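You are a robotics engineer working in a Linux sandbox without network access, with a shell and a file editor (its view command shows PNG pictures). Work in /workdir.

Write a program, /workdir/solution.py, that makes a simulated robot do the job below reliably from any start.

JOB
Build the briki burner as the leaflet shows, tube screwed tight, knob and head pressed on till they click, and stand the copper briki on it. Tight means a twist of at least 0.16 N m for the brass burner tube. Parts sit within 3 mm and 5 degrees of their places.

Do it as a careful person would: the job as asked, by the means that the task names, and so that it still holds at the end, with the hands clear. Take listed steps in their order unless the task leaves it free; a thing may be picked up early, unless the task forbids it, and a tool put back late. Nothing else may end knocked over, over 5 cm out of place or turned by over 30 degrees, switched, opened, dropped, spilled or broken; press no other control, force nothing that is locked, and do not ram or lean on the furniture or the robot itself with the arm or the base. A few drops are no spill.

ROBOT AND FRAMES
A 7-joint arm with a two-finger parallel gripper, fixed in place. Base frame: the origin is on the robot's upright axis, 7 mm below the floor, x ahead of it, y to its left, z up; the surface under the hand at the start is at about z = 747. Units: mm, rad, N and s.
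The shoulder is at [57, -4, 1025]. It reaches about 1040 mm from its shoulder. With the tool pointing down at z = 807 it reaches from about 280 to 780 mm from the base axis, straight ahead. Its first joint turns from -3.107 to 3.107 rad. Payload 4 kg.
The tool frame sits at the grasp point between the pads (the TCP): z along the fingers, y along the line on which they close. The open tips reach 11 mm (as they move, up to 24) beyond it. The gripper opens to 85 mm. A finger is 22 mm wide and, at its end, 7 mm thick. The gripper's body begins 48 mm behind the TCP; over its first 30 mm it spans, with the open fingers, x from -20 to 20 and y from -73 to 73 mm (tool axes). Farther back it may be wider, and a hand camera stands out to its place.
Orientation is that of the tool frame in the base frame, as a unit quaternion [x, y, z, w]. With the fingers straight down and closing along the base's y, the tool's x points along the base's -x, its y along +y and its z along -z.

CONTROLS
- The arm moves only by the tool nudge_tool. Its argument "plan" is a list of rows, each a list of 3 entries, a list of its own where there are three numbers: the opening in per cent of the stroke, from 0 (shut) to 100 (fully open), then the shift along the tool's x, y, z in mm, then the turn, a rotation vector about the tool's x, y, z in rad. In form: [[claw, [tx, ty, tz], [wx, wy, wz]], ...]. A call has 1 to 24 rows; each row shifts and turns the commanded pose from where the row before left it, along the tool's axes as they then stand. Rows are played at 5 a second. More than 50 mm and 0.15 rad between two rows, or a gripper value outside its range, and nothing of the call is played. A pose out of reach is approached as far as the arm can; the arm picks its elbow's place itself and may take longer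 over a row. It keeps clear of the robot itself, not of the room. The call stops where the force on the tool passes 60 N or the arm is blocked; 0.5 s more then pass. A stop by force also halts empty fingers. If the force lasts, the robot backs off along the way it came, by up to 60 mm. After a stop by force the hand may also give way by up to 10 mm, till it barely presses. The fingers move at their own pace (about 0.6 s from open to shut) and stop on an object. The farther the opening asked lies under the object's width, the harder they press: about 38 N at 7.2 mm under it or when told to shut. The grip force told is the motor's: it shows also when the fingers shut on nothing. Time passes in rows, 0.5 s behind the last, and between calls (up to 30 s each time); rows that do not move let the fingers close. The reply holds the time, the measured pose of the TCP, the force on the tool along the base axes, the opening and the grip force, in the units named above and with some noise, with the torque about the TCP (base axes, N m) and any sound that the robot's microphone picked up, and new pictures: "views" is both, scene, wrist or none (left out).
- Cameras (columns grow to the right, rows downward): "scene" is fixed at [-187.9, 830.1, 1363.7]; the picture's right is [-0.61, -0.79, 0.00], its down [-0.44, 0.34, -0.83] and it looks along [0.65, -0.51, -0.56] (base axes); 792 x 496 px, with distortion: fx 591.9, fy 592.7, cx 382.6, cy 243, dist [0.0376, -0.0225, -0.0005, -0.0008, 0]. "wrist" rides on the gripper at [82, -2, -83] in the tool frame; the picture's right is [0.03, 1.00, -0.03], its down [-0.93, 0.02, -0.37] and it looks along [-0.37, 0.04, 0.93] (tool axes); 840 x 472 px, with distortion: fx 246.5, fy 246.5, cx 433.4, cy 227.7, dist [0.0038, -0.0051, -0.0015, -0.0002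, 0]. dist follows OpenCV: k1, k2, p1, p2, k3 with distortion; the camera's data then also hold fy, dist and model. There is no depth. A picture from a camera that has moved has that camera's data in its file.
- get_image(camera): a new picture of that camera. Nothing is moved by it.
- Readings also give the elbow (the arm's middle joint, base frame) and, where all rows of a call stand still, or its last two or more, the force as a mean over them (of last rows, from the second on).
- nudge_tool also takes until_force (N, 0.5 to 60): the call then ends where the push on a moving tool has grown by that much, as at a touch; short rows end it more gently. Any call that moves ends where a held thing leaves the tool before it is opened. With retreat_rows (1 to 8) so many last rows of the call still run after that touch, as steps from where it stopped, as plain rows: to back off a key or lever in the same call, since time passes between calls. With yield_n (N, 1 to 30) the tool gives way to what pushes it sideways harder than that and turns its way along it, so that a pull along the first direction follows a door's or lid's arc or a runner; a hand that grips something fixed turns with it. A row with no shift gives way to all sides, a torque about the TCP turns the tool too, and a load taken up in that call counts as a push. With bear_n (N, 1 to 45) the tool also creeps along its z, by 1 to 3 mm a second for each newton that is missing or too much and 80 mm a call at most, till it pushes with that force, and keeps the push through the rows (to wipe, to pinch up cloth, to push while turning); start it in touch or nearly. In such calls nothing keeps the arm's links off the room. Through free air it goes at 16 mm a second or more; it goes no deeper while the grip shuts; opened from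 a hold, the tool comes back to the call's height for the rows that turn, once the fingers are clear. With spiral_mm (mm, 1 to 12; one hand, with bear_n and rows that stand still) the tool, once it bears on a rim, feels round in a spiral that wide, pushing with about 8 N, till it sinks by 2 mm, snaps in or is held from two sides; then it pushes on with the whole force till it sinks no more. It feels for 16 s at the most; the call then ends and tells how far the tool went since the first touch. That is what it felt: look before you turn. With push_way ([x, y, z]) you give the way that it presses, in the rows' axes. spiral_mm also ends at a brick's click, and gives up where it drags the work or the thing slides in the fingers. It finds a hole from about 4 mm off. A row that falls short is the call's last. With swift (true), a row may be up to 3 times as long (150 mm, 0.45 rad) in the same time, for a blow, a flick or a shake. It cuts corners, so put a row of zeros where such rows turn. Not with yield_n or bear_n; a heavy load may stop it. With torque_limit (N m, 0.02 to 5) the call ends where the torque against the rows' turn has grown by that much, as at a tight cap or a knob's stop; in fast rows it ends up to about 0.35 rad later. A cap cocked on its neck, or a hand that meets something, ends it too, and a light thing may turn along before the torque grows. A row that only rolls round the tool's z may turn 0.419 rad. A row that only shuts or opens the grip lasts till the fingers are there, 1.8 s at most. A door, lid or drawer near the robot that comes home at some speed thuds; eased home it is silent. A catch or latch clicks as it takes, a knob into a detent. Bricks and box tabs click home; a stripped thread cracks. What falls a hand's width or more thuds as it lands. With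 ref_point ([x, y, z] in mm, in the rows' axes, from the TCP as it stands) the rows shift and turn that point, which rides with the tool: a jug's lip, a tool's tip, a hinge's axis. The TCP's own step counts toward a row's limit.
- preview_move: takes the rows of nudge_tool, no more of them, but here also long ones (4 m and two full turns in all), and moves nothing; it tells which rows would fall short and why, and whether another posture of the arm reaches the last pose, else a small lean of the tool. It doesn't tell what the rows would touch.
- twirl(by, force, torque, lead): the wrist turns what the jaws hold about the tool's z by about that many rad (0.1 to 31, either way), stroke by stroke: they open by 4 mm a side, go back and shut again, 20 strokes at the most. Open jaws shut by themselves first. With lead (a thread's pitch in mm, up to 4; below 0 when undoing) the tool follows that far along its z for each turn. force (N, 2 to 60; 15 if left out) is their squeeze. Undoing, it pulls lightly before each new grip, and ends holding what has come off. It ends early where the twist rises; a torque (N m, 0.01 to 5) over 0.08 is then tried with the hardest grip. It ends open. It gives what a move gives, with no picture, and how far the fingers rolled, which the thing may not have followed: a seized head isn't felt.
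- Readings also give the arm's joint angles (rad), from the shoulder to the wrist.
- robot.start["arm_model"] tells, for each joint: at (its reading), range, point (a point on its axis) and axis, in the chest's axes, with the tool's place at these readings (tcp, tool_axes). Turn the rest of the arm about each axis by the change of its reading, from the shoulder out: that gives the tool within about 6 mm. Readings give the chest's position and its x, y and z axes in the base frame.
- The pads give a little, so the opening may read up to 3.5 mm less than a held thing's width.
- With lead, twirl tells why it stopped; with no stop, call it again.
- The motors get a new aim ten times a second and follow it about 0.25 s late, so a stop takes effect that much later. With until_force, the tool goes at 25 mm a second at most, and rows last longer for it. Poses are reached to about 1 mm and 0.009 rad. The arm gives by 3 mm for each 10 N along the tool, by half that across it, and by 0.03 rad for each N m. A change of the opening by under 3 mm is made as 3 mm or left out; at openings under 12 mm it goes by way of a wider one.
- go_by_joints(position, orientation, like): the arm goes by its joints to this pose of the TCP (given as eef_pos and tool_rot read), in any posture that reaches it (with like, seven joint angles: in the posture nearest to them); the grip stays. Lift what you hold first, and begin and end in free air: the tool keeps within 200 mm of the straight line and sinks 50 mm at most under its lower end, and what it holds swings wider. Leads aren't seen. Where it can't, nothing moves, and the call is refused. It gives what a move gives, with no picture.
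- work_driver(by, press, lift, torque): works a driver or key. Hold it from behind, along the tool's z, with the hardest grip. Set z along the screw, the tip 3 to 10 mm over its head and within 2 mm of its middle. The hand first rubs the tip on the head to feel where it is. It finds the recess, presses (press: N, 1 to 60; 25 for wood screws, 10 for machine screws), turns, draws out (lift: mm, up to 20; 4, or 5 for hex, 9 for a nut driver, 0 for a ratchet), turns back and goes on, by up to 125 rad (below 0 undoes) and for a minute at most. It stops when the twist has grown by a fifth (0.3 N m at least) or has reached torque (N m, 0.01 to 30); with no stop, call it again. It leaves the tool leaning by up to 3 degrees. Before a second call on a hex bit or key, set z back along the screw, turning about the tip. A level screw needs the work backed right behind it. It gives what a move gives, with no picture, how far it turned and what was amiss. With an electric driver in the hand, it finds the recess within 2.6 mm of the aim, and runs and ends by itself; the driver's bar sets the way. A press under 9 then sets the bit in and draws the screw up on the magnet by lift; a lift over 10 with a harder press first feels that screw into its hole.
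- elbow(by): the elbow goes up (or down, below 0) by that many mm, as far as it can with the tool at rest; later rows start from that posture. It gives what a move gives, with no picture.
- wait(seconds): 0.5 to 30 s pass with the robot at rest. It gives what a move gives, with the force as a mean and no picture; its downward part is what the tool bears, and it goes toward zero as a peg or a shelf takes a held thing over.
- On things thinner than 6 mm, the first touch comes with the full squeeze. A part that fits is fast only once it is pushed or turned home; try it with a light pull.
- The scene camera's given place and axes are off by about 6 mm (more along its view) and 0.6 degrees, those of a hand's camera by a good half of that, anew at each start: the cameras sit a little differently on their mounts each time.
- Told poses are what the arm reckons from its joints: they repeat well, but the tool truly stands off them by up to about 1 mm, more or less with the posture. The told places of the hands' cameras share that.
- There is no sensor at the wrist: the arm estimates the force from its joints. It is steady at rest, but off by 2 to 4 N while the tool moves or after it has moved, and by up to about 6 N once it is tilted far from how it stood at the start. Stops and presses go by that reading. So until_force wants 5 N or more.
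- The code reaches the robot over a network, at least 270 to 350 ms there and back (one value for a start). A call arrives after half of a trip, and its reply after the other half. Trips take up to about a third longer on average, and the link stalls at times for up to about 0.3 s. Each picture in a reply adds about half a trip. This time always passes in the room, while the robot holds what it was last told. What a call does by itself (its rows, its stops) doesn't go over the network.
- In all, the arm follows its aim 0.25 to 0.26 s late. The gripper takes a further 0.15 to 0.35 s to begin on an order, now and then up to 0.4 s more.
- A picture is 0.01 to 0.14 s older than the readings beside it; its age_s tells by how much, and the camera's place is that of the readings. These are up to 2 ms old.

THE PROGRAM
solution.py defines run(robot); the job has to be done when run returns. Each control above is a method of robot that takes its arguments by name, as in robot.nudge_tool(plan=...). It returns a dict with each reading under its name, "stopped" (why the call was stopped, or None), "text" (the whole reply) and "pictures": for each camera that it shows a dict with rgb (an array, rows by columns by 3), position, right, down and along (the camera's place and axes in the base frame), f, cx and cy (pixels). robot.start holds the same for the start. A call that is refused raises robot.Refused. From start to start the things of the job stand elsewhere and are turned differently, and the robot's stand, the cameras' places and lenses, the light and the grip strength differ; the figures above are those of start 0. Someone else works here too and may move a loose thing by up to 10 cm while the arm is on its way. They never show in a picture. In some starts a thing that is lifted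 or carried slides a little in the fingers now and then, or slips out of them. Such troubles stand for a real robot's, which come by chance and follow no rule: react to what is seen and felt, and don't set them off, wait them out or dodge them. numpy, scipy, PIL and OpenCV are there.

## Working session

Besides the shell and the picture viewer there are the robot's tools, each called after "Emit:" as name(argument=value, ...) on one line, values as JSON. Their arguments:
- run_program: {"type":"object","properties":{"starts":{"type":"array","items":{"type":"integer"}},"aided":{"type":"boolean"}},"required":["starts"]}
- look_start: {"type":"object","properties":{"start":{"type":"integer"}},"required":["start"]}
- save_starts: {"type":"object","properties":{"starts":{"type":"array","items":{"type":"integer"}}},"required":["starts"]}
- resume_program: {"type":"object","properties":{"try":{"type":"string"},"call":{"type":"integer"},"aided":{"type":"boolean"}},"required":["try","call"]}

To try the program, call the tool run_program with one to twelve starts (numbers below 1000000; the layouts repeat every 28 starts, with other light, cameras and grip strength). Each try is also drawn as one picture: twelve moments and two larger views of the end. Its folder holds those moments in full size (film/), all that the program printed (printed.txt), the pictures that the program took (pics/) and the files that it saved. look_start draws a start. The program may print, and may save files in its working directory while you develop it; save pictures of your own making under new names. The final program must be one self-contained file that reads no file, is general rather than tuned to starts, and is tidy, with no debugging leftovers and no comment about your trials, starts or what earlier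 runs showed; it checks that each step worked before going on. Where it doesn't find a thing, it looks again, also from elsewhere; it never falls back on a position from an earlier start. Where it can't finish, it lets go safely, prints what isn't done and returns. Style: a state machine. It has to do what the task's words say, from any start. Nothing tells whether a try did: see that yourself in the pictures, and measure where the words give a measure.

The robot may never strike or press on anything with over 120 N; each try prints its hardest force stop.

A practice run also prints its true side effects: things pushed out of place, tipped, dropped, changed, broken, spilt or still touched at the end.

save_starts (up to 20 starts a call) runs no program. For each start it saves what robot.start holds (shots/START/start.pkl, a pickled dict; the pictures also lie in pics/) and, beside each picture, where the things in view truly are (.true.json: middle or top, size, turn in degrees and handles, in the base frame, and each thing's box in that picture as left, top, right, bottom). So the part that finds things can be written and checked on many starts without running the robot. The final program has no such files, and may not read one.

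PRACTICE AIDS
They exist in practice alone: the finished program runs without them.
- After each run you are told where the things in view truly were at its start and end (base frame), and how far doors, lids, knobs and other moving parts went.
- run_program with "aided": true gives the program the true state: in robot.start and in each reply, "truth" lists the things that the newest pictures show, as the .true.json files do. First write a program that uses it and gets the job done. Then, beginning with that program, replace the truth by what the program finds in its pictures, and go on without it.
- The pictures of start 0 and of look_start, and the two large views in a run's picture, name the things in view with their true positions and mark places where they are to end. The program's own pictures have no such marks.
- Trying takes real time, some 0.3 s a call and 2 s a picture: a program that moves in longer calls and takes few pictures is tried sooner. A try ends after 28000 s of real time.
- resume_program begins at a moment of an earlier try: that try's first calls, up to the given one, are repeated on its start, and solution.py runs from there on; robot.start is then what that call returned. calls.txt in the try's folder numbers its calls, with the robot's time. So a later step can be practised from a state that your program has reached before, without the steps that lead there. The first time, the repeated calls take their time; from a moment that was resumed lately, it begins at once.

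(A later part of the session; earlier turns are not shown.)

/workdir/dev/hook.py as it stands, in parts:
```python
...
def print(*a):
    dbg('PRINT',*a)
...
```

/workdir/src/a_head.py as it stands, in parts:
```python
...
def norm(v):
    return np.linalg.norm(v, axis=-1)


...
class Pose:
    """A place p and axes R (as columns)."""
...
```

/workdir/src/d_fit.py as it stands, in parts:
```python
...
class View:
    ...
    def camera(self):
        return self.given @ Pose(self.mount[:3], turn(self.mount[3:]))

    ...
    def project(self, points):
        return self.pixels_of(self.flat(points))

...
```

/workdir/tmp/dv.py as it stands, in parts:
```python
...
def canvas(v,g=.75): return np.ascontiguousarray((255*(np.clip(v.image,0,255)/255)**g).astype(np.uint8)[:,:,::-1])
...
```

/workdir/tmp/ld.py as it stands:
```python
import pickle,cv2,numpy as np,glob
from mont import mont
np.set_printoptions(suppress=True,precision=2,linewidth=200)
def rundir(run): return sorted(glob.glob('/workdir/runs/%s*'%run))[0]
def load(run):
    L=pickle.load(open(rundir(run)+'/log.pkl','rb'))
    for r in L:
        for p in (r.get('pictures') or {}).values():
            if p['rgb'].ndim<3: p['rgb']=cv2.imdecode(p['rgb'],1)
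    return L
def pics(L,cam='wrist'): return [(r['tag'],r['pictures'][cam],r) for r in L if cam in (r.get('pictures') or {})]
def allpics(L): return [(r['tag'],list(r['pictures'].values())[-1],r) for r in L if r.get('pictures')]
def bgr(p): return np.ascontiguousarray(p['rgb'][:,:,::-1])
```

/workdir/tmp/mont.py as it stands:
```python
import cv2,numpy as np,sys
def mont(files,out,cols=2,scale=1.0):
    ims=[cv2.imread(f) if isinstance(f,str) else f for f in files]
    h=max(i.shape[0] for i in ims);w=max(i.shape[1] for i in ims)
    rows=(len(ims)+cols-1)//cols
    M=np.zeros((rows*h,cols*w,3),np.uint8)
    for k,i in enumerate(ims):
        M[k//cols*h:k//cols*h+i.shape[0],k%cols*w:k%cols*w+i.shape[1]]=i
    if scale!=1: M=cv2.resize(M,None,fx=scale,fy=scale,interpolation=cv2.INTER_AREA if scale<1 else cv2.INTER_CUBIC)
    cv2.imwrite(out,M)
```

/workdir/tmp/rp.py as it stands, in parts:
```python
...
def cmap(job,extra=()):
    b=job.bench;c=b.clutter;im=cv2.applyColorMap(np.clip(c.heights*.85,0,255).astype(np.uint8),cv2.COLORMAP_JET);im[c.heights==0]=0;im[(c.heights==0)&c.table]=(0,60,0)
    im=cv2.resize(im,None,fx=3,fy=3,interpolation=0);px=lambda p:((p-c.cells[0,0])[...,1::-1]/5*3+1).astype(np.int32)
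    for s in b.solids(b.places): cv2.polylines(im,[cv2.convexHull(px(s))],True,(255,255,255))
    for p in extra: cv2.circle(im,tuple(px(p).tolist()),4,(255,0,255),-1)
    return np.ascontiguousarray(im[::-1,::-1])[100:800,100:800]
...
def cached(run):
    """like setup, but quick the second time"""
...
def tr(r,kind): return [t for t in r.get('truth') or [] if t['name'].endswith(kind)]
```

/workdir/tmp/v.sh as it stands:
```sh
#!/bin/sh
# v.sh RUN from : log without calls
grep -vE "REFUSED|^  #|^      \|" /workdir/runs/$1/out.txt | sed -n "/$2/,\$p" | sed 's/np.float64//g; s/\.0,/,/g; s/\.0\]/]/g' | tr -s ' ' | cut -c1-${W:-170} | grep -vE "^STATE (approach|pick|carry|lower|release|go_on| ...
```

```bash
cd /workdir; ls runs/052_start153 runs/052_start153/film; cat tmp/rp.py; grep -n "" runs/052_start153/calls.txt | sed -n 1,5p
```

```text
runs/052_start153:
calls.txt
film
film.png
log.pkl
out.txt
pics
printed.txt
solution.py

runs/052_start153/film:
00_0s.png
01_29s.png
02_78s.png
03_123s.png
04_158s.png
05_199s.png
06_398s.png
07_498s.png
08_618s.png
09_762s.png
10_1057s.png
11_1204s.png
from dv import *
class End(Exception): pass
class Fake:
    class Refused(Exception): pass
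    def __init__(s,L): s.L=L;s.start=L[0];s.i=0
    def __getattr__(s,name):
        def g(**k):
            s.i+=1
            if s.i>=len(s.L) or s.L[s.i]['name']!=name: raise End((s.i,name))
            return s.L[s.i]
        return g
def setup(run,L=None):
    """Job after take_stock, made from the logged survey, calibration views and table touch"""
    L=L or load(run);job=Job(Fake(L));b=job.bench;P=pics(L)
    n=next((k for k,p in enumerate(P) if k and 'survey' not in p[0] and 'measure' not in p[0]),len(P))
    V=lambda k:mkview(P[k][1],P[k][2],b.mount)
    if run.startswith('008'): n=len(P);sv=list(range(1,7))
    else: sv=[k for k in range(n) if 'survey' in P[k][0]][-6:]
    job.overview=[V(k) for k in sv];cv=itertools.cycle([V(k) for k in range(sv[-1]+1,n)])
    tt=[r for r in L if 'feel<touch_table' in r['tag'] or 'feel<measure' in r['tag']]
    tz=tt[-1]['eef_pos'][2]-tip_reach(0) if tt else truth(L)['tank'][0]['foot_top_z'][0]-.4
    job.hand.look_at=lambda *a:next(cv);job.hand.touch_table=lambda:tz
    job.measure();job.take_stock();del job.hand.look_at
    return job,L,P,V
def cmap(job,extra=()):
    b=job.bench;c=b.clutter;im=cv2.applyColorMap(np.clip(c.heights*.85,0,255).astype(np.uint8),cv2.COLORMAP_JET);im[c.heights==0]=0;im[(c.heights==0)&c.table]=(0,60,0)
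    im=cv2.resize(im,None,fx=3,fy=3,interpolation=0);px=lambda p:((p-c.cells[0,0])[...,1::-1]/5*3+1).astype(np.int32)
    for s in b.solids(b.places): cv2.polylines(im,[cv2.convexHull(px(s))],True,(255,255,255))
    for p in extra: cv2.circle(im,tuple(px(p).tolist()),4,(255,0,255),-1)
    return np.ascontiguousarray(im[::-1,::-1])[100:800,100:800]
import os
def cached(run):
    """like setup, but quick the second time"""
    f='/workdir/tmp/cal_%s.pkl'%run
    if not os.path.exists(f):
        q=QUIET[0];QUIET[0]=1;job,L,P,V=setup(run);QUIET[0]=q;b=job.bench
        pickle.dump((b.mount,b.table,b.scale,{n:(c,p.p,p.R) for n,(c,p) in b.places.items()},b.clutter.__dict__),open(f,'wb'));return job,L,P,V
    L=load(run);P=pics(L);job=Job(Fake(L));b=job.bench;b.mount[:],b.centre[2],s,pl,c=pickle.load(open(f,'rb'));b.rescale(s)
    b.places={n:(c_,Pose(p,R)) for n,(c_,p,R) in pl.items()};b.clutter=Clutter.__new__(Clutter);b.clutter.__dict__.update(c)
    V=lambda k:mkview(P[k][1],P[k][2],b.mount)
    b.first_views=job.overview=[V(k) for k in range(1,7)];b.first_solids=b.solids(b.places)
    return job,L,P,V
def tr(r,kind): return [t for t in r.get('truth') or [] if t['name'].endswith(kind)]
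1:1 1.3 s nudge_tool
2:2 9.5 s go_by_joints
3:3 9.9 s get_image
4:4 12.3 s go_by_joints
5:5 12.7 s get_image
```

View /workdir/runs/052_start153/film/08_618s.png

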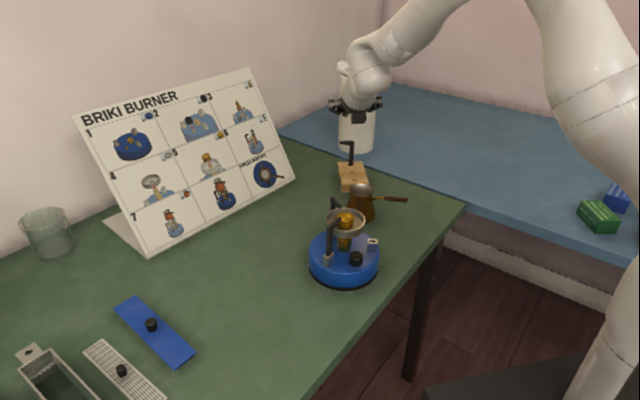

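```bash
cd /workdir/tmp; cat dv.py; cat > t70.py <<'E'
from rp import *
job,L,P,V=cached('052_start153');b=job.bench
C=[r for r in L if 'time' in r and r.get('name')!='get_image']
r=C[139];print(r['tag'],r['eef_pos'],r['tool_rot'],r['wrist_torque'],r['force'], C[136]['wrist_torque'])
T=Pose(r['eef_pos'],Rotation.from_quat(r['tool_rot']).as_matrix());print(T.R)
for t in [x for x in L if x.get('truth')][3]['truth']: print(t['name'],t['centre'],t['size'],t['yaw'])
cv2.imwrite('o.png',cmap(job,[T.p,T([85,0,-95]),T([70,0,-160]),T([0,0,-300])]))
E
python3 t70.py
```

```text
from ld import *
import glob as _g,json,time
for f in sorted(_g.glob('/workdir/src/*.py')): exec(compile(open(f).read(),f,'exec'))
QUIET=[0]
def dbg(*a,**k):
    if a and not QUIET[0]: print(*a)
def mkview(p,r,mount,wrist=True):
    if not wrist: return View(p)
    return View(p,mount,Pose(r['eef_pos'],Rotation.from_quat(r['tool_rot']).as_matrix()),r['grip_width'])
def canvas(v,g=.75): return np.ascontiguousarray((255*(np.clip(v.image,0,255)/255)**g).astype(np.uint8)[:,:,::-1])
def draw(v,items,zoom=None,size=400,screens=()):
    """items: (shape,pose)"""
    E=[Edges(v,s,p,screens) for s,p in items];im=canvas(v)
    px=np.vstack([e.pixels for e in E])
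    if len(px)==0: return cv2.resize(im,(size,size))
    c=(px.max(0)+px.min(0))/2;z=zoom or size/(np.ptp(px,axis=0).max()+24)
    M=np.array([[z,0,size/2-z*c[0]],[0,z,size/2-z*c[1]]]);im=cv2.warpAffine(im,M,(size,size),flags=cv2.INTER_CUBIC)
    for u in px: cv2.circle(im,tuple(np.rint((M[:,:2]@u+M[:,2])*8).astype(int).tolist()),8,(255,0,255),-1,cv2.LINE_AA,3)
    return im
def truth(L):
    T={}
    for r in L:
        for t in r.get('truth',[]) or []:
            l=T.setdefault(t['name'].split()[-1],[])
            if all(np.linalg.norm(np.subtract(t['centre'],o['centre']))>5 for o in l): l.append(t)
    return T
def true_poses(T,tz=None):
    s=T['tank'][0]['size'][0]/150;tz=tz or T['tank'][0]['foot_top_z'][0];out=[]
    for k in ('tank','knob','head','shield','tube','block','briki','support'):
        for t in T.get(k,[]):
            y=np.radians(t['yaw']);R=about_z(y-(np.pi/2 if k=='tank' else 0))@about_y({'tube':np.radians(98.3),'support':SLOT_LEAN}.get(k,0))
            c=np.vstack(SHAPES[k].solids)*s;c=(c.max(0)+c.min(0))/2;p=np.array(t['centre'])-R@c
            if k not in('tube','support'): p[2]=tz
            out.append((k,Pose(p,R)))
    return out,s
go<move<pick [818.0, 135.9, 855.2] [0.894, -0.059, 0.441, 0.055] [0.37, -0.08, -0.15] [-1.8, 3.7, 18.5] [-0.03, 0.27, -0.35]
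[[ 0.6  -0.15  0.78]
 [-0.06 -0.99 -0.15]
 [ 0.79  0.05 -0.61]]
blue burner tank [463.0, 256.0, 768.0] [146.0, 146.0, 73.0] -79.0
steel wind shield [638.0, 350.0, 740.0] [78.0, 78.0, 16.0] -30.0
black pot support [749.0, 160.0, 786.0] [41.0, 6.0, 93.0] -99.0
black pot support [789.0, 153.0, 786.0] [41.0, 6.0, 93.0] -99.0
black pot support [830.0, 146.0, 786.0] [41.0, 6.0, 93.0] -99.0
copper briki [588.0, 144.0, 785.0] [161.0, 76.0, 107.0] -145.0
black valve knob [484.0, 429.0, 741.0] [27.0, 27.0, 19.0] -111.0
brass burner tube [298.0, 441.0, 744.0] [29.0, 29.0, 58.0] 156.0
brass burner head [558.0, 473.0, 741.0] [35.0, 35.0, 19.0] 89.0
```

View /workdir/tmp/o.png

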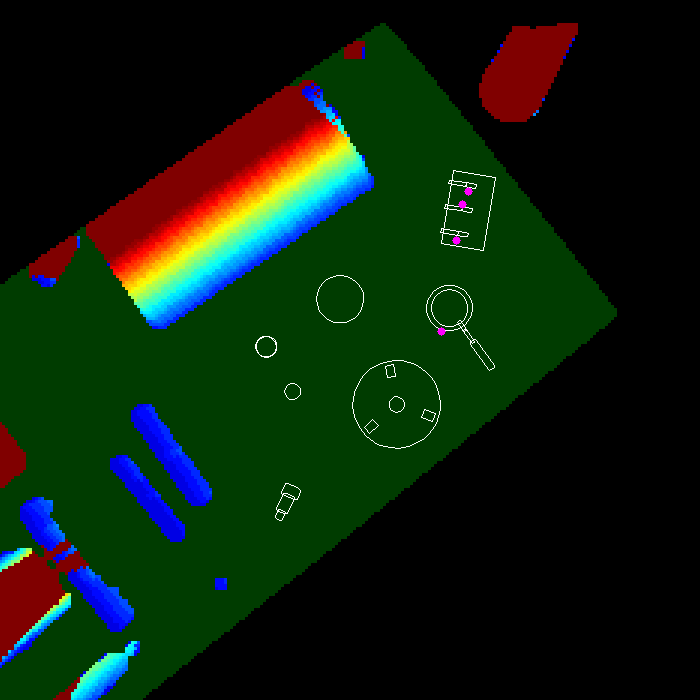

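```bash
cd /workdir
for r in 151 149 150; do echo == $r; tmp/v.sh 052_start$r "STATE centre briki" | cut -c1-150; done
```

```text
== 151
STATE centre briki
centre [ 0.2 -0.13 0. 0. ] q 0.91 n 261 in 0.87 ERR [-0.7 0.8 0. ] 0.3 tilt 0
grasp seats 0.97 0.26
sight briki [1.69 0.8 0. 0.03] q 0.81 in 0.96 shown 1.00 ERR [0.2 1.3 0.3] -0.2 tilt 0
sight briki [0.25 0.05 0. 0.01] q 0.73 in 0.97 shown 0.84 ERR [0.4 1.4 0.3] 0.4 tilt 0
 TRUE briki [-0.72 -1.89 3.05] tilt 3 vs 0 w 56.9
tank [0. 0. 0. 0.] q 0.00 n 0 shown 0.00 ERR [-0.7 0.8 0. ] 0.3 tilt 0
drum [-0.31 -0.45 0. 0. ] q 0.89 n 70 in 0.92
height 1.4 entry 0.0
 TRUE briki [-1.71 -2.33 0.99] tilt 1 vs 0 w 56.9
STATE check briki
seated briki [-0.21 0.17 0. -0. ] q 0.57 in 0.97 shown 0.87 1 ERR [-1. 0.7 -0. ] -0.2 tilt 0
seated briki [-0.1 -0.2 0. -0. ] q 0.68 in 0.97 shown 0.93 2 ERR [-0.8 0.3 -0. ] -0.2 tilt 0
centre [-0.8 -0.22 0. 0. ] q 0.97 n 247 in 0.84 ERR [-1.5 0.5 0. ] 0.3 tilt 0
seated briki [ 0.73 0.01 0. -0.02] q 0.71 in 0.98 shown 0.95 3 ERR [-0.8 0.3 -0. ] -0.2 tilt 0
check [0.73 0.01 0. ] False
grasp seats 0.38 0.00
sight briki [ 0.64 -0.17 0. -0.02] q 0.66 in 0.95 shown 1.00 ERR [-0.2 0.1 -0. ] -0.9 tilt 0
sight briki [-0.07 0.1 0. 0.01] q 0.58 in 0.93 shown 0.74 ERR [-0.2 0.2 -0. ] -1.5 tilt 0
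 TRUE briki [0.52 0.43 1.12] tilt 0 vs 0 w 57.2
tank [ 0.47 0.02 0. -0. ] q 1.00 n 15 shown 0.13 ERR [-1.1 0.6 0. ] 0.2 tilt 0
drum [ 0.1 -0.1 0. 0. ] q 0.94 n 79 in 0.87
height 0.2 entry 0.0
 TRUE briki [ 0.32 0.64 -0.06] tilt 0 vs 0 w 57.2
STATE check briki
seated briki [-0.7 0.05 0. 0.02] q 0.57 in 0.93 shown 0.75 1 ERR [ 0.4 0.5 -0. ] -1.6 tilt 0
seated briki [-0.79 -0.03 0. 0. ] q 0.61 in 0.95 shown 0.86 2 ERR [ 0.3 0.4 -0. ] -0.7 tilt 0
centre [0.23 0. 0. 0. ] q 0.96 n 247 in 0.84 ERR [-1.3 0.5 0. ] 0.3 tilt 0
seated briki [-1.06 0.05 0. 0.01] q 0.64 in 0.97 shown 0.90 3 ERR [ 0.2 0.5 -0. ] -0.7 tilt 0
check [-1.06 0.05 0. ] False
PRINT briki: in its place
STATE finish briki
PRINT The burner is built and the briki stands on it.
== 149
STATE centre briki
centre [0.05 0.29 0. 0. ] q 0.83 n 286 in 0.87 ERR [ 0.2 -0.4 0. ] -0.3 tilt 0
grasp seats 0.43 0.13
sight briki [0.39 0.28 0. 0.01] q 0.77 in 0.98 shown 1.00 ERR [ 0.1 -0.5 0.1] 0.3 tilt 0
sight briki [ 0.08 -0.11 0. 0.01] q 0.64 in 0.97 shown 1.00 ERR [ 0.2 -0.6 0.1] 0.4 tilt 0
PRINT briki: it slipped out of the fingers
STATE find briki
spot briki [([731, 136, 785], 97, 0.5), ([729, 137, 785], 97, 0.46), ([732, 136, 785], 97, 0.28)] ERR [-22.3 -44.8 62.6] 0.0 tilt 97
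spot briki [([731, 137, 785], 97, 0.52), ([732, 137, 785], 97, 0.34), ([731, 137, 785], 97, 0.33)] ERR [-22.6 -44. 62.6] 0.0 tilt 97
grasp seats inf None
grasp stands inf None
grasp beds 2.09 1.83
sight briki [ 0.67 -0.53 0. 0.01] q 0.58 in 0.94 shown 1.00 ERR [-22. -44.5 62.6] 0.0 tilt 97
sight briki [ 1.34 -0.5 0. -0.01] q 0.51 in 0.96 shown 1.00 ERR [-20.6 -45. 62.6] 0.0 tilt 97
height -0.0 entry 0.0
 TRUE briki [ 0.68 1.2 -12.01] tilt 79 vs 97 w 68.0
STATE find briki
spot briki [([606, 299, 785], 97, 0.41), ([605, 297, 785], 97, 0.27)] ERR [-41. 26.7 53.6] 0.0 tilt 97
spot briki [([605, 298, 785], 97, 0.43), ([605, 299, 785], 97, 0.28)] ERR [-41.4 26.3 53.6] 0.0 tilt 97
spot briki [([605, 298, 785], 97, 0.41), ([605, 299, 785], 97, 0.27)] ERR [-41.5 26. 53.6] 0.0 tilt 97
grasp seats inf None
grasp stands 1.22 1.18
sight briki [-0.78 -1.32 0. 0.02] q 0.41 in 0.84 shown 0.88 ERR [-42.3 24.7 53.6] 0.0 tilt 97
sight briki [ 0.2 0.41 0. -0. ] q 0.31 in 0.82 shown 0.93 ERR [-42.1 25.1 53.6] 0.0 tilt 97
height 3.5 entry 0.0
 TRUE briki [-2.74 3.39 2.84] tilt 4 vs 0 w 67.6
grasp seats 0.39 0.00
sight briki [ 0.81 -2.7 0. -0.04] q 0.76 in 0.95 shown 1.00 ERR [-0.4 -0.1 0.1] 0.8 tilt 0
sight briki [-0.07 -0.02 0. -0.02] q 0.58 in 0.95 shown 1.00 ERR [-0.4 -0.1 0.1] 1.0 tilt 0
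 TRUE briki [-0.14 1.92 0.51] tilt 0 vs 0 w 54.0
tank [-0.48 -0.05 0. 0. ] q 1.00 n 12 shown 0.11 ERR [-0.3 -0.5 0. ] -0.1 tilt 0
drum [-0.74 -0.06 0. 0. ] q 0.62 n 47 in 0.86
height 0.3 entry 0.0
 TRUE briki [-0.43 0.98 0.91] tilt 1 vs 0 w 54.0
STATE check briki
seated briki [-1.07 -0.54 0. -0.01] q 0.58 in 0.98 shown 1.00 1 ERR [ 0. -0.8 0.8] 0.2 tilt 0
seated briki [-0.86 -0.31 0. -0.01] q 0.63 in 0.99 shown 1.00 2 ERR [ 0.2 -0.6 0.8] 0.2 tilt 0
centre [-0.39 0.06 0. 0. ] q 0.84 n 187 in 0.88 ERR [-0.2 -0.4 0. ] -0.3 tilt 0
seated briki [-0.46 -0.24 0. 0. ] q 0.63 in 0.99 shown 1.00 3 ERR [ 0.3 -0.5 0.8] 0.2 tilt 0
check [-0.46 -0.24 0. ] False
PRINT briki: in its place
STATE finish briki
PRINT The burner is built and the briki stands on it.
== 150
STATE centre briki
centre [0.16 0.22 0. 0. ] q 0.83 n 210 in 0.87 ERR [ 0.2 -0. 0. ] -0.1 tilt 0
grasp seats 0.72 0.26
sight briki [0.2 0.45 0. 0.02] q 0.75 in 0.97 shown 0.99 ERR [ 0.6 -0.4 -0.6] -0.1 tilt 0
sight briki [-0.04 0.01 0. -0.01] q 0.79 in 0.96 shown 0.90 ERR [ 0.6 -0.4 -0.6] -0.6 tilt 0
 TRUE briki [ 0.23 -1.51 1.17] tilt 1 vs 0 w 53.6
tank [0. 0. 0. 0.] q 0.00 n 0 shown 0.00 ERR [ 0.2 -0. 0. ] -0.1 tilt 0
drum [0.28 0.05 0. 0. ] q 0.96 n 70 in 0.94
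height 0.7 entry 0.0
 TRUE briki [ 0.58 -0.77 0.53] tilt 1 vs 0 w 53.6
STATE check briki
seated briki [-0.65 0.4 0. -0. ] q 0.63 in 0.98 shown 0.77 1 ERR [-0.7 0.8 0.1] -0.2 tilt 0
seated briki [-0.55 0.28 0. -0. ] q 0.66 in 0.99 shown 0.87 2 ERR [-0.6 0.7 0.1] -0.0 tilt 0
centre [ 0.06 -0.15 0. 0. ] q 0.95 n 188 in 0.93 ERR [ 0.2 -0.2 0. ] -0.1 tilt 0
seated briki [-0.6 0.41 0. 0. ] q 0.65 in 0.99 shown 0.90 3 ERR [-0.6 0.7 0.1] 0.0 tilt 0
check [-0.6 0.41 0. ] False
PRINT briki: in its place
STATE finish briki
PRINT The burner is built and the briki stands on it.
```

```bash
cd /workdir; tmp/v.sh 052_start146 "STATE choose knob" | cut -c1-150 | sed -n '1,/PRINT knob: clicked/p' | (head -70; echo ...; tail -30)
```

```text
grasp seats 0.40 0.00
sight knob [-0.56 -0.97 0. 0. ] q 0.79 in 0.85 shown 1.00 ERR [-0.2 -1.1 0. ] 0.0 tilt 0
sight knob [-0.61 0.28 0. 0. ] q 0.68 in 0.71 shown 1.00 ERR [-0.8 -0.8 0. ] 0.0 tilt 0
PRINT knob: it slipped out of the fingers
STATE find knob
spot knob [([353, 406, 743], 90, 0.78), ([353, 406, 743], 90, 0.78), ([337, 416, 743], 90, 0.77)] ERR [-1.3 0.3 -0.6] 0.0 tilt 90
spot knob [([353, 406, 743], 90, 0.8), ([353, 406, 743], 90, 0.8), ([353, 405, 743], 90, 0.75)] ERR [-1. 0. -0.6] 0.0 tilt 90
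grasp seats 2.40 0.65
sight knob [ 0.87 0.7 0. -0. ] q 0.88 in 0.94 shown 1.00 ERR [-0.1 0.7 -0.6] 0.0 tilt 90
sight knob [0. 0.01 0. 0. ] q 0.76 in 0.84 shown 1.00 ERR [-0.1 0.7 -0.6] 0.0 tilt 90
 TRUE knob [ 0.93 -0.05 0.31] tilt 179 vs 0 w 26.5
tank [ 0.01 -0.2 0. -0. ] q 0.99 n 162 shown 1.00 ERR [-0.3 0.1 0. ] -0.4 tilt 0
 TRUE knob [ 0.45 -0.05 0.04] tilt 179 vs 0 w 26.5
tank [-0.36 -0.36 0. -0.01] q 0.95 n 163 shown 0.90 ERR [-0.6 -0.2 0. ] -0.8 tilt 0
height 13.5 entry 12.6
 TRUE knob [ 0.46 -0.3 0.33] tilt 179 vs 0 w 26.5
height 12.7
 TRUE knob [ 0.36 -0.58 -0.6 ] tilt 179 vs 0 w 26.0
PRINT knob: it did not go into its seat
 TRUE knob [ 0.58 0.58 -0.15] tilt 125 vs 55 w 26.0
spot drum (array([608.65, 334.84, 730.26]), (0.7702524076887377))
tank [ 0.17 -0.11 0. 0.01] q 1.00 n 83 shown 1.00 ERR [-0.2 0.7 0. ] -0.3 tilt 0
tank [ 0.17 -0.11 0. 0.01] q 1.00 n 83 shown 1.00 ERR [-0.2 0.7 0. ] -0.3 tilt 0
 TRUE knob [ 0.8 0.51 -0.4 ] tilt 179 vs 0 w 26.0
tank [-0.02 -0.9 0. -0. ] q 0.99 n 161 shown 1.00 ERR [-0.2 -0.2 0. ] -0.5 tilt 0
 TRUE knob [-0.24 0.47 -0.48] tilt 179 vs 0 w 26.0
tank [-0.31 -0.05 0. -0.01] q 0.96 n 158 shown 0.88 ERR [-0.5 -0.2 0. ] -0.8 tilt 0
height 13.1 entry 12.6
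 TRUE knob [ 0.65 -0.13 -0.33] tilt 179 vs 0 w 26.0
height 12.6
 TRUE knob [ 0.15 0.25 -0.62] tilt 180 vs 1 w 26.0
PRINT knob: it did not go into its seat
 TRUE knob [ 0.69 0.23 -0.33] tilt 125 vs 55 w 26.0
spot drum (array([608.22, 334.67, 730.26]), (0.7616580102931004))
tank [ 0.33 -0.15 0. 0.01] q 1.00 n 83 shown 1.00 ERR [-0.5 0.5 0. ] -0.3 tilt 0
tank [ 0.33 -0.15 0. 0.01] q 1.00 n 83 shown 1.00 ERR [-0.5 0.5 0. ] -0.3 tilt 0
 TRUE knob [ 0.53 0.37 -0.1 ] tilt 179 vs 0 w 26.0
tank [ 0.26 -0.14 0. -0. ] q 0.99 n 162 shown 1.00 ERR [-0.2 0.4 0. ] -0.4 tilt 0
 TRUE knob [-0.02 0.43 -1.18] tilt 179 vs 0 w 26.0
tank [-0.24 -0.77 0. -0.01] q 0.97 n 157 shown 0.88 ERR [-0.4 -0.4 0. ] -0.8 tilt 0
height 12.6 entry 12.6
 TRUE knob [ 0.57 -0.17 -0.95] tilt 180 vs 0 w 26.0
height 12.6
 TRUE knob [ 0.7 0.61 -1.06] tilt 180 vs 1 w 26.0
PRINT knob: it did not go into its seat
 TRUE knob [ 0.76 -0.15 -0.02] tilt 125 vs 54 w 26.0
spot drum (array([608.54, 334.58, 730.26]), (0.7787033439790507))
tank [ 0.24 -0.08 0. 0.01] q 1.00 n 83 shown 1.00 ERR [-0.2 0.5 0. ] -0.3 tilt 0
tank [ 0.24 -0.08 0. 0.01] q 1.00 n 83 shown 1.00 ERR [-0.2 0.5 0. ] -0.3 tilt 0
height 0.3 entry 0.0
 TRUE knob [ 0.73 0.1 -0.2 ] tilt 179 vs 0 w 26.0
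grasp seats 0.41 0.00
sight knob [-1.18 0.44 0. 0. ] q 0.85 in 0.95 shown 1.00 ERR [-0.9 -0.3 0. ] 0.0 tilt 180
sight knob [-0.11 -0.62 0. 0. ] q 0.68 in 0.81 shown 1.00 ERR [-1. -1. 0.] 0.0 tilt 180
 TRUE knob [1.85 0.37 0.6 ] tilt 180 vs 0 w 26.0
tank [-0.53 -0.06 0. -0. ] q 1.00 n 117 shown 1.00 ERR [-0.8 0.4 0. ] -0.4 tilt 0
 TRUE knob [ 1.19 -0.09 -0.2 ] tilt 180 vs 0 w 26.0
tank [-0.06 -0.19 0. -0. ] q 1.00 n 130 shown 0.91 ERR [-0.8 0.3 0. ] -0.4 tilt 0
height 12.7 entry 12.6
 TRUE knob [ 2.12 0.29 -0.3 ] tilt 180 vs 0 w 26.0
height 12.5
 TRUE knob [ 1.08 0.08 -0.49] tilt 180 vs 0 w 26.0
PRINT knob: it did not go into its seat
 TRUE knob [0.97 0.23 0.51] tilt 163 vs 17 w 26.0
spot drum (array([608.73, 334.69, 730.26]), (0.7891296310705304))
tank [ 0.22 -0.04 0. 0. ] q 1.00 n 83 shown 1.00 ERR [-0.1 0.6 0. ] -0.3 tilt 0
tank [ 0.22 -0.04 0. 0.01] q 1.00 n 83 shown 1.00 ERR [-0.1 0.6 0. ] -0.3 tilt 0
 TRUE knob [ 1.13 0.23 -0.6 ] tilt 180 vs 0 w 26.0
tank [-0.59 -0.12 0. -0. ] q 1.00 n 117 shown 1.00 ERR [-0.6 0.5 0. ] -0.4 tilt 0
 TRUE knob [ 1.59 0.14 -0.4 ] tilt 180 vs 0 w 26.0
...
height 12.2
 TRUE knob [ 1.72 -0.01 -0.79] tilt 180 vs 0 w 25.6
PRINT knob: it did not go into its seat
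 TRUE knob [ 2.14 -0.01 0.5 ] tilt 163 vs 17 w 25.6
spot drum (array([608.43, 334.8 , 730.26]), (0.7771805942596928))
tank [ 0.36 -0.1 0. 0. ] q 1.00 n 83 shown 1.00 ERR [-0.2 0.7 0. ] -0.3 tilt 0
tank [ 0.36 -0.1 0. 0.01] q 1.00 n 83 shown 1.00 ERR [-0.2 0.7 0. ] -0.3 tilt 0
PRINT knob: it slipped out of the fingers
STATE find knob
spot knob [([590, 489, 743], 90, 0.76), ([590, 489, 743], 90, 0.76), ([572, 484, 743], 90, 0.7)] ERR [-0.4 0.7 -0.6] 0.0 tilt 90
spot knob [([590, 489, 743], 90, 0.78), ([590, 489, 743], 90, 0.78), ([572, 484, 743], 90, 0.69)] ERR [-0.3 0.6 -0.6] 0.0 tilt 90
grasp seats 1.53 0.65
sight knob [ 0.17 0.72 0. -0.01] q 0.94 in 0.98 shown 1.00 ERR [-0.1 1.4 -0.6] 0.0 tilt 90
sight knob [ 0. -0.24 0. -0. ] q 0.74 in 0.94 shown 1.00 ERR [-0.1 1.1 -0.6] 0.0 tilt 90
 TRUE knob [-0.31 -0.3 -2.14] tilt 4 vs 0 w 26.0
tank [ 0.04 -0.71 0. -0. ] q 0.99 n 163 shown 1.00 ERR [-0.2 -0. 0. ] -0.4 tilt 0
 TRUE knob [-0.32 0.04 -2.76] tilt 4 vs 0 w 26.0
tank [-0.33 -0.26 0. -0. ] q 0.96 n 160 shown 0.89 ERR [-0.5 -0.3 0. ] -0.7 tilt 0
height -0.1 entry 12.6
 TRUE knob [-0.33 0. -2.35] tilt 4 vs 0 w 26.0
STATE check knob
seated knob [-0.15 0.46 1.14 0. ] q 0.79 in 0.80 shown 1.00 1 ERR [ 0.1 -0.3 -0.8] 0.0 tilt 0
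seated knob [-0.2 0.77 1.31 0. ] q 0.84 in 0.90 shown 1.00 2 ERR [ 0.1 0.1 -0.6] 0.0 tilt 0
check [-0.2 0.77 1.31] False
STATE press knob
pressed 0.6699036556012743 True
STATE check knob
seated knob [0.99 0.78 2.59 0. ] q 0.93 in 0.73 shown 1.00 1 ERR [1. 0.8 3.9] 0.0 tilt 0
check [0.79 1.54 3.9 ] True
PRINT knob: clicked home
```

```bash
cd /workdir; tmp/v.sh 052_start147 "STATE choose tube" | cut -c1-150 | sed -n '1,/PRINT tube: in its/p'; echo; tmp/v.sh 052_start147 "STATE choose support 3" | cut -c1-150 | sed -n '1,/PRINT support 3: in its/p' | grep -v "^tank\|^spot drum"
```

```text
grasp seats inf None
grasp stands inf None
grasp beds 0.65 1.70
sight tube [ 0.39 -0.29 0. -0. ] q 0.77 in 0.98 shown 1.00 ERR [ 0.2 -0.8 -0.7] -0.1 tilt 98
sight tube [-0.34 0.71 0. -0. ] q 0.88 in 0.98 shown 1.00 ERR [-0.1 -0.1 -0.7] -0.2 tilt 98
height 0.1 entry 0.0
 TRUE tube [-0.1 -0.06 -0.75] tilt 98 vs 98 w 21.3
STATE find tube
spot tube [([552, 372, 748], 98, 0.71)] ERR [-0.1 -0.7 -0.7] -70.1 tilt 98
spot tube [([553, 372, 748], 98, 0.68)] ERR [ 0.9 -0.6 -0.7] -70.3 tilt 98
grasp seats inf None
grasp stands 3.49 1.18
sight tube [0.17 1. 0. 0.01] q 0.70 in 0.98 shown 1.00 ERR [ 1.2 0.1 -0.7] -69.6 tilt 98
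sight tube [-0.38 0.05 0. 0. ] q 0.82 in 0.98 shown 1.00 ERR [ 0.8 0.1 -0.7] -69.5 tilt 98
PRINT tube: it slipped out of the fingers
STATE find tube
spot tube [([574, 389, 748], 98, 0.87), ([572, 377, 732], 0, 0.38)] ERR [ 1.1 -0. -0.7] 88.5 tilt 98
spot tube [([574, 389, 748], 98, 0.83), ([571, 377, 732], 0, 0.37), ([571, 338, 748], 98, 0.28)] ERR [ 0.9 -0.1 -0.7] 88.5 tilt 98
grasp seats inf None
grasp stands 1.47 0.92
sight tube [-0.61 0.9 0. -0.01] q 0.66 in 0.97 shown 0.93 ERR [-0.1 0.8 -0.7] 87.7 tilt 98
sight tube [ 0.46 -0.3 0. -0.01] q 0.62 in 0.96 shown 1.00 ERR [ 0.1 0.6 -0.7] 87.2 tilt 98
PRINT tube: it slipped out of the fingers
STATE find tube
spot tube [([616, 336, 748], 98, 0.56), ([650, 309, 748], 98, 0.32)] ERR [-0.3 -0.1 -0.7] 71.8 tilt 98
spot tube [([616, 336, 748], 98, 0.62)] ERR [-0.4 -0.6 -0.7] 71.5 tilt 98
grasp seats inf None
grasp stands inf None
grasp beds 2.65 2.75
sight tube [-0.56 -0.23 0. 0.02] q 0.81 in 0.97 shown 1.00 ERR [-0.6 -0.5 -0.7] 72.4 tilt 98
sight tube [-0.14 0.02 0. 0.01] q 0.87 in 0.97 shown 1.00 ERR [-0.7 -0.3 -0.7] 72.7 tilt 98
PRINT tube: the fingers did not close on it
STATE find tube
spot tube [([612, 330, 748], 98, 0.65), ([620, 322, 732], 0, 0.31), ([641, 298, 748], 98, 0.28)] ERR [ 0.6 -0.9 0.3] 82.1 tilt 97
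spot tube [([612, 331, 748], 98, 0.71), ([649, 308, 748], 98, 0.28)] ERR [ 0.3 -0.9 0.3] 80.8 tilt 97
grasp seats inf None
grasp stands inf None
grasp beds 2.69 2.49
sight tube [-0.64 0.32 0. 0.03] q 0.89 in 0.98 shown 1.00 ERR [0.2 0.1 0.3] 82.6 tilt 97
sight tube [-0.96 1.02 0. 0.02] q 0.84 in 0.98 shown 1.00 ERR [-0.4 1.5 0.3] 83.6 tilt 97
PRINT tube: the fingers did not close on it
STATE find tube
spot tube [([613, 330, 748], 98, 0.64), ([621, 322, 732], 0, 0.31)] ERR [ 0.3 -1.2 0.3] 81.6 tilt 97
spot tube [([612, 330, 748], 98, 0.64)] ERR [-0.3 -1.1 0.3] 80.9 tilt 97
grasp seats inf None
grasp stands inf None
grasp beds 3.25 3.14
sight tube [-0.39 0.53 0. 0.02] q 0.80 in 0.98 shown 1.00 ERR [-0.3 0. 0.3] 82.3 tilt 97
sight tube [ 0.02 0.49 0. -0.01] q 0.90 in 0.98 shown 1.00 ERR [-0.4 0.4 0.3] 82.0 tilt 97
height 0.2 entry 0.0
 TRUE tube [-0.6 0.54 0.46] tilt 97 vs 98 w 28.1
STATE find tube
spot tube [([593, 368, 748], 98, 0.72), ([583, 364, 732], 0, 0.26)] ERR [-1.1 -0.9 0.3] 83.1 tilt 97
spot tube [([593, 368, 748], 98, 0.71)] ERR [-0.7 -0.9 0.3] 83.2 tilt 97
grasp seats inf None
grasp stands 1.34 0.92
sight tube [ 1.14 0.2 0. -0. ] q 0.93 in 0.98 shown 1.00 ERR [ 0.4 -0.7 0.3] 83.2 tilt 97
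sight tube [-0.09 0.22 0. 0. ] q 0.88 in 0.98 shown 1.00 ERR [ 0.3 -0.5 0.3] 83.3 tilt 97
height -0.6 entry 0.0
 TRUE tube [-0.89 -0.21 -1.33] tilt 1 vs 0 w 21.7
grasp seats 0.20 0.00
sight tube [ 0.32 -0.97 0. 0. ] q 0.68 in 0.98 shown 1.00 ERR [-0.1 -1.4 0.1] 0.0 tilt 0
sight tube [0.7 0.58 0. 0. ] q 0.70 in 0.98 shown 1.00 ERR [ 0.6 -0.8 0.1] 0.0 tilt 0
 TRUE tube [0.21 0.14 0.08] tilt 0 vs 0 w 21.3
slide 0.4 0.69
tank [ 0.17 0.1 0. -0.01] q 1.00 n 92 shown 0.81 ERR [ 0.3 -0.6 0. ] 0.1 tilt 0
 TRUE tube [-0.26 -0.07 -0.72] tilt 0 vs 0 w 21.3
slide 26.1 0.29
tank [-0.21 -0.04 0. 0. ] q 1.00 n 100 shown 0.74 ERR [ 0.1 -0.6 0. ] 0.2 tilt 0
height 5.5 entry 11.7
 TRUE tube [ 0.58 -0.03 -0.32] tilt 0 vs 0 w 21.3
STATE screw tube
PRINT tube: turned by 21 rad, to a twist of 0.25 N m
spot drum (array([442.22, 229.21, 731.86]), (0.6243788799649562))
tank [-0.03 -0.09 0. 0. ] q 1.00 n 111 shown 1.00 ERR [ 0.2 -0.9 0. ] 0.2 tilt 0
tank [-0.03 -0.09 0. 0.01] q 1.00 n 111 shown 1.00 ERR [ 0.2 -0.9 0. ] 0.2 tilt 0
STATE check tube
seated tube [ 0.28 -0.03 5.29 0. ] q 1.00 in 0.98 shown 1.00 1 ERR [ 0.5 -0.9 4.4] 0.0 tilt 0
check [ 0.28 -0.03 5.29] True
PRINT tube: in its place

grasp seats 0.93 0.13
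sight block [ 0.24 -0.63 0. 0. ] q 1.00 in 0.98 shown 0.95 ERR [ 0.7 -1.3 0.3] -179.4 tilt 0
sight block [-0.3 0.06 0. -0. ] q 0.99 in 0.98 shown 0.96 ERR [ 0.4 -1.3 0.3] -179.4 tilt 0
 TRUE support 3 [-1.48 0.51 29.06] tilt 3 vs 0 w 6.1
 TRUE support 3 [-0.91 0.56 28.62] tilt 3 vs 0 w 6.1
height 52.9 entry 24.5
 TRUE support 3 [-1.11 0.65 28.65] tilt 3 vs 0 w 6.1
height 51.6
 TRUE support 3 [-4.35 0.74 26.93] tilt 1 vs 0 w 6.1
PRINT support 3: it did not go into its seat
 TRUE support 3 [-3.45 0.67 27.18] tilt 24 vs 25 w 6.1
 TRUE support 3 [-6.35 0.39 32.16] tilt 2 vs 0 w 6.1
sight block [-0.26 -0.07 0. -0. ] q 1.00 in 0.96 shown 1.00 ERR [ 0.2 -0.3 0.3] -179.7 tilt 0
 TRUE support 3 [-5.65 -1.41 31.98] tilt 3 vs 0 w 6.1
sight block [0.32 0.4 0. 0. ] q 1.00 in 0.96 shown 0.95 ERR [0.5 0.1 0.3] -179.7 tilt 0
height 51.0 entry 19.6
 TRUE support 3 [-5.91 -2.81 31.9 ] tilt 4 vs 0 w 6.1
height 49.5
 TRUE support 3 [-6.01 -3.91 30.41] tilt 5 vs 0 w 6.5
PRINT support 3: it did not go into its seat
 TRUE support 3 [-5.54 -1.9 29.99] tilt 23 vs 25 w 6.5
spot block [([684, 244, 732], 0, 0.72), ([684, 244, 732], 0, 0.72), ([684, 244, 732], 0, 0.72)] ERR [ 0.8 -0.4 0.3] -179.6 tilt 0
 TRUE support 3 [-5.68 -3.82 30.78] tilt 7 vs 8 w 6.5
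spot block [([683, 243, 732], 0, 0.82), ([683, 243, 732], 0, 0.82), ([683, 243, 732], 0, 0.82)] ERR [ 0.4 -0.8 0.3] -179.6 tilt 0
height 17.2 entry 0.0
 TRUE support 3 [-4.29 -2.07 30.11] tilt 71 vs 72 w 6.5
STATE find support 3
spot support 3 [([677, 373, 738], 72, 0.81), ([678, 373, 738], 90, 0.75), ([577, 382, 738], 90, 0.59)] ERR [-1. 0.1 0.7] 0.0 tilt 71
spot support 3 [([678, 373, 738], 72, 0.89), ([582, 381, 738], 72, 0.52)] ERR [ 0. -0.1 0.7] 0.0 tilt 71
grasp seats 1.77 0.26
sight support 3 [ 0.12 -0.55 0. 0. ] q 1.00 in 0.98 shown 1.00 ERR [ 0.1 -0.8 0.7] 0.0 tilt 71
sight support 3 [ 0.06 0.07 0. -0. ] q 0.96 in 0.98 shown 1.00 ERR [ 0.2 -0.6 0.7] 0.0 tilt 71
 TRUE support 3 [-5.37 -0.64 7.44] tilt 4 vs 0 w 6.1
 TRUE support 3 [-5.57 -0.49 7.08] tilt 4 vs 0 w 6.1
height 31.8 entry 24.5
 TRUE support 3 [-6.11 -0.41 6.96] tilt 4 vs 0 w 6.1
height 31.7
 TRUE support 3 [-5.73 -0.55 7.57] tilt 3 vs 1 w 6.1
PRINT support 3: it did not go into its seat
 TRUE support 3 [-5.19 0.03 7.8 ] tilt 29 vs 32 w 6.1
 TRUE support 3 [-5.41 0.37 7.45] tilt 3 vs 0 w 6.1
 TRUE support 3 [-4.83 0.57 9.27] tilt 2 vs 0 w 6.1
height 34.1 entry 24.5
 TRUE support 3 [-4.61 0.09 9.98] tilt 2 vs 0 w 6.1
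height 9.0
 TRUE support 3 [-3.83 0.55 9.41] tilt 1 vs 1 w 6.1
STATE check support 3
seated support 3 [-0.1 0.34 0.14 0. ] q 0.67 in 0.98 shown 0.87 1 ERR [ 1.1 -0.1 -0.5] -0.0 tilt 2
check [-0.1 0.34 0.14] False
PRINT support 3: in its place
```

```bash
cd /workdir/tmp; cat ld.py; cat > t71.py <<'E'
from rp import *
job,L,P,V=cached('052_start146');b=job.bench
ims=[]
for k,p in enumerate(P):
    t=tr(p[2],'knob')
    if not t or k<12: continue
    t=t[0]
    if t['centre'][2]>b.table+20: continue
    v=V(k);c=np.array(t['centre']);px=v.project(c);d=norm(v.camera.p-c)
    print(k,p[0],t['centre'],t['tilt'],t['yaw'],round(d))
    z=200/(50*v.focal[0]/d);M=np.array([[z,0,100-z*px[0]],[0,z,100-z*px[1]]]);im=cv2.warpAffine(canvas(v,.5),M,(200,200),flags=cv2.INTER_CUBIC)
    cv2.putText(im,'%d t%d'%(k,t['tilt']),(2,14),0,.5,(255,255,255));ims.append(im)
ims=ims[:32];ims+=[ims[0]*0]*(-len(ims)%8)
cv2.imwrite('o.png',np.vstack([np.hstack(ims[i:i+8]) for i in range(0,len(ims),8)]))
E
python3 t71.py
```

```text
import pickle,cv2,numpy as np,glob
from mont import mont
np.set_printoptions(suppress=True,precision=2,linewidth=200)
def rundir(run): return sorted(glob.glob('/workdir/runs/%s*'%run))[0]
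def load(run):
    L=pickle.load(open(rundir(run)+'/log.pkl','rb'))
    for r in L:
        for p in (r.get('pictures') or {}).values():
            if p['rgb'].ndim<3: p['rgb']=cv2.imdecode(p['rgb'],1)
    return L
def pics(L,cam='wrist'): return [(r['tag'],r['pictures'][cam],r) for r in L if cam in (r.get('pictures') or {})]
def allpics(L): return [(r['tag'],list(r['pictures'].values())[-1],r) for r in L if r.get('pictures')]
def bgr(p): return np.ascontiguousarray(p['rgb'][:,:,::-1])
12 look<sight<approach [369.0, 384.0, 740.0] 0 87.0 224
13 look<sight<approach [369.0, 384.0, 740.0] 0 87.0 164
14 look<look_at<looks_round [346.0, 411.0, 744.0] 90 60.0 258
15 look<look_at<looks_round [346.0, 411.0, 744.0] 90 60.0 279
16 look<sight<approach [346.0, 411.0, 744.0] 90 60.0 238
17 look<sight<approach [346.0, 411.0, 744.0] 90 60.0 174
27 look<sight<approach [556.0, 480.0, 740.0] 180 -173.0 224
28 look<sight<approach [556.0, 480.0, 740.0] 180 -173.0 164
38 look<sight<approach [558.0, 480.0, 740.0] 180 -174.0 224
39 look<sight<approach [558.0, 480.0, 740.0] 180 -174.0 164
49 look<sight<approach [557.0, 480.0, 740.0] 180 -175.0 224
50 look<sight<approach [557.0, 480.0, 740.0] 180 -175.0 165
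60 look<sight<approach [557.0, 480.0, 740.0] 180 -175.0 223
61 look<sight<approach [557.0, 480.0, 740.0] 180 -175.0 164
71 look<sight<approach [558.0, 480.0, 740.0] 180 -175.0 223
72 look<sight<approach [558.0, 480.0, 740.0] 180 -175.0 163
82 look<look_at<looks_round [581.0, 486.0, 744.0] 90 104.0 256
83 look<look_at<looks_round [581.0, 486.0, 744.0] 90 104.0 277
84 look<sight<approach [581.0, 486.0, 744.0] 90 104.0 238
85 look<sight<approach [581.0, 486.0, 744.0] 90 104.0 174
```

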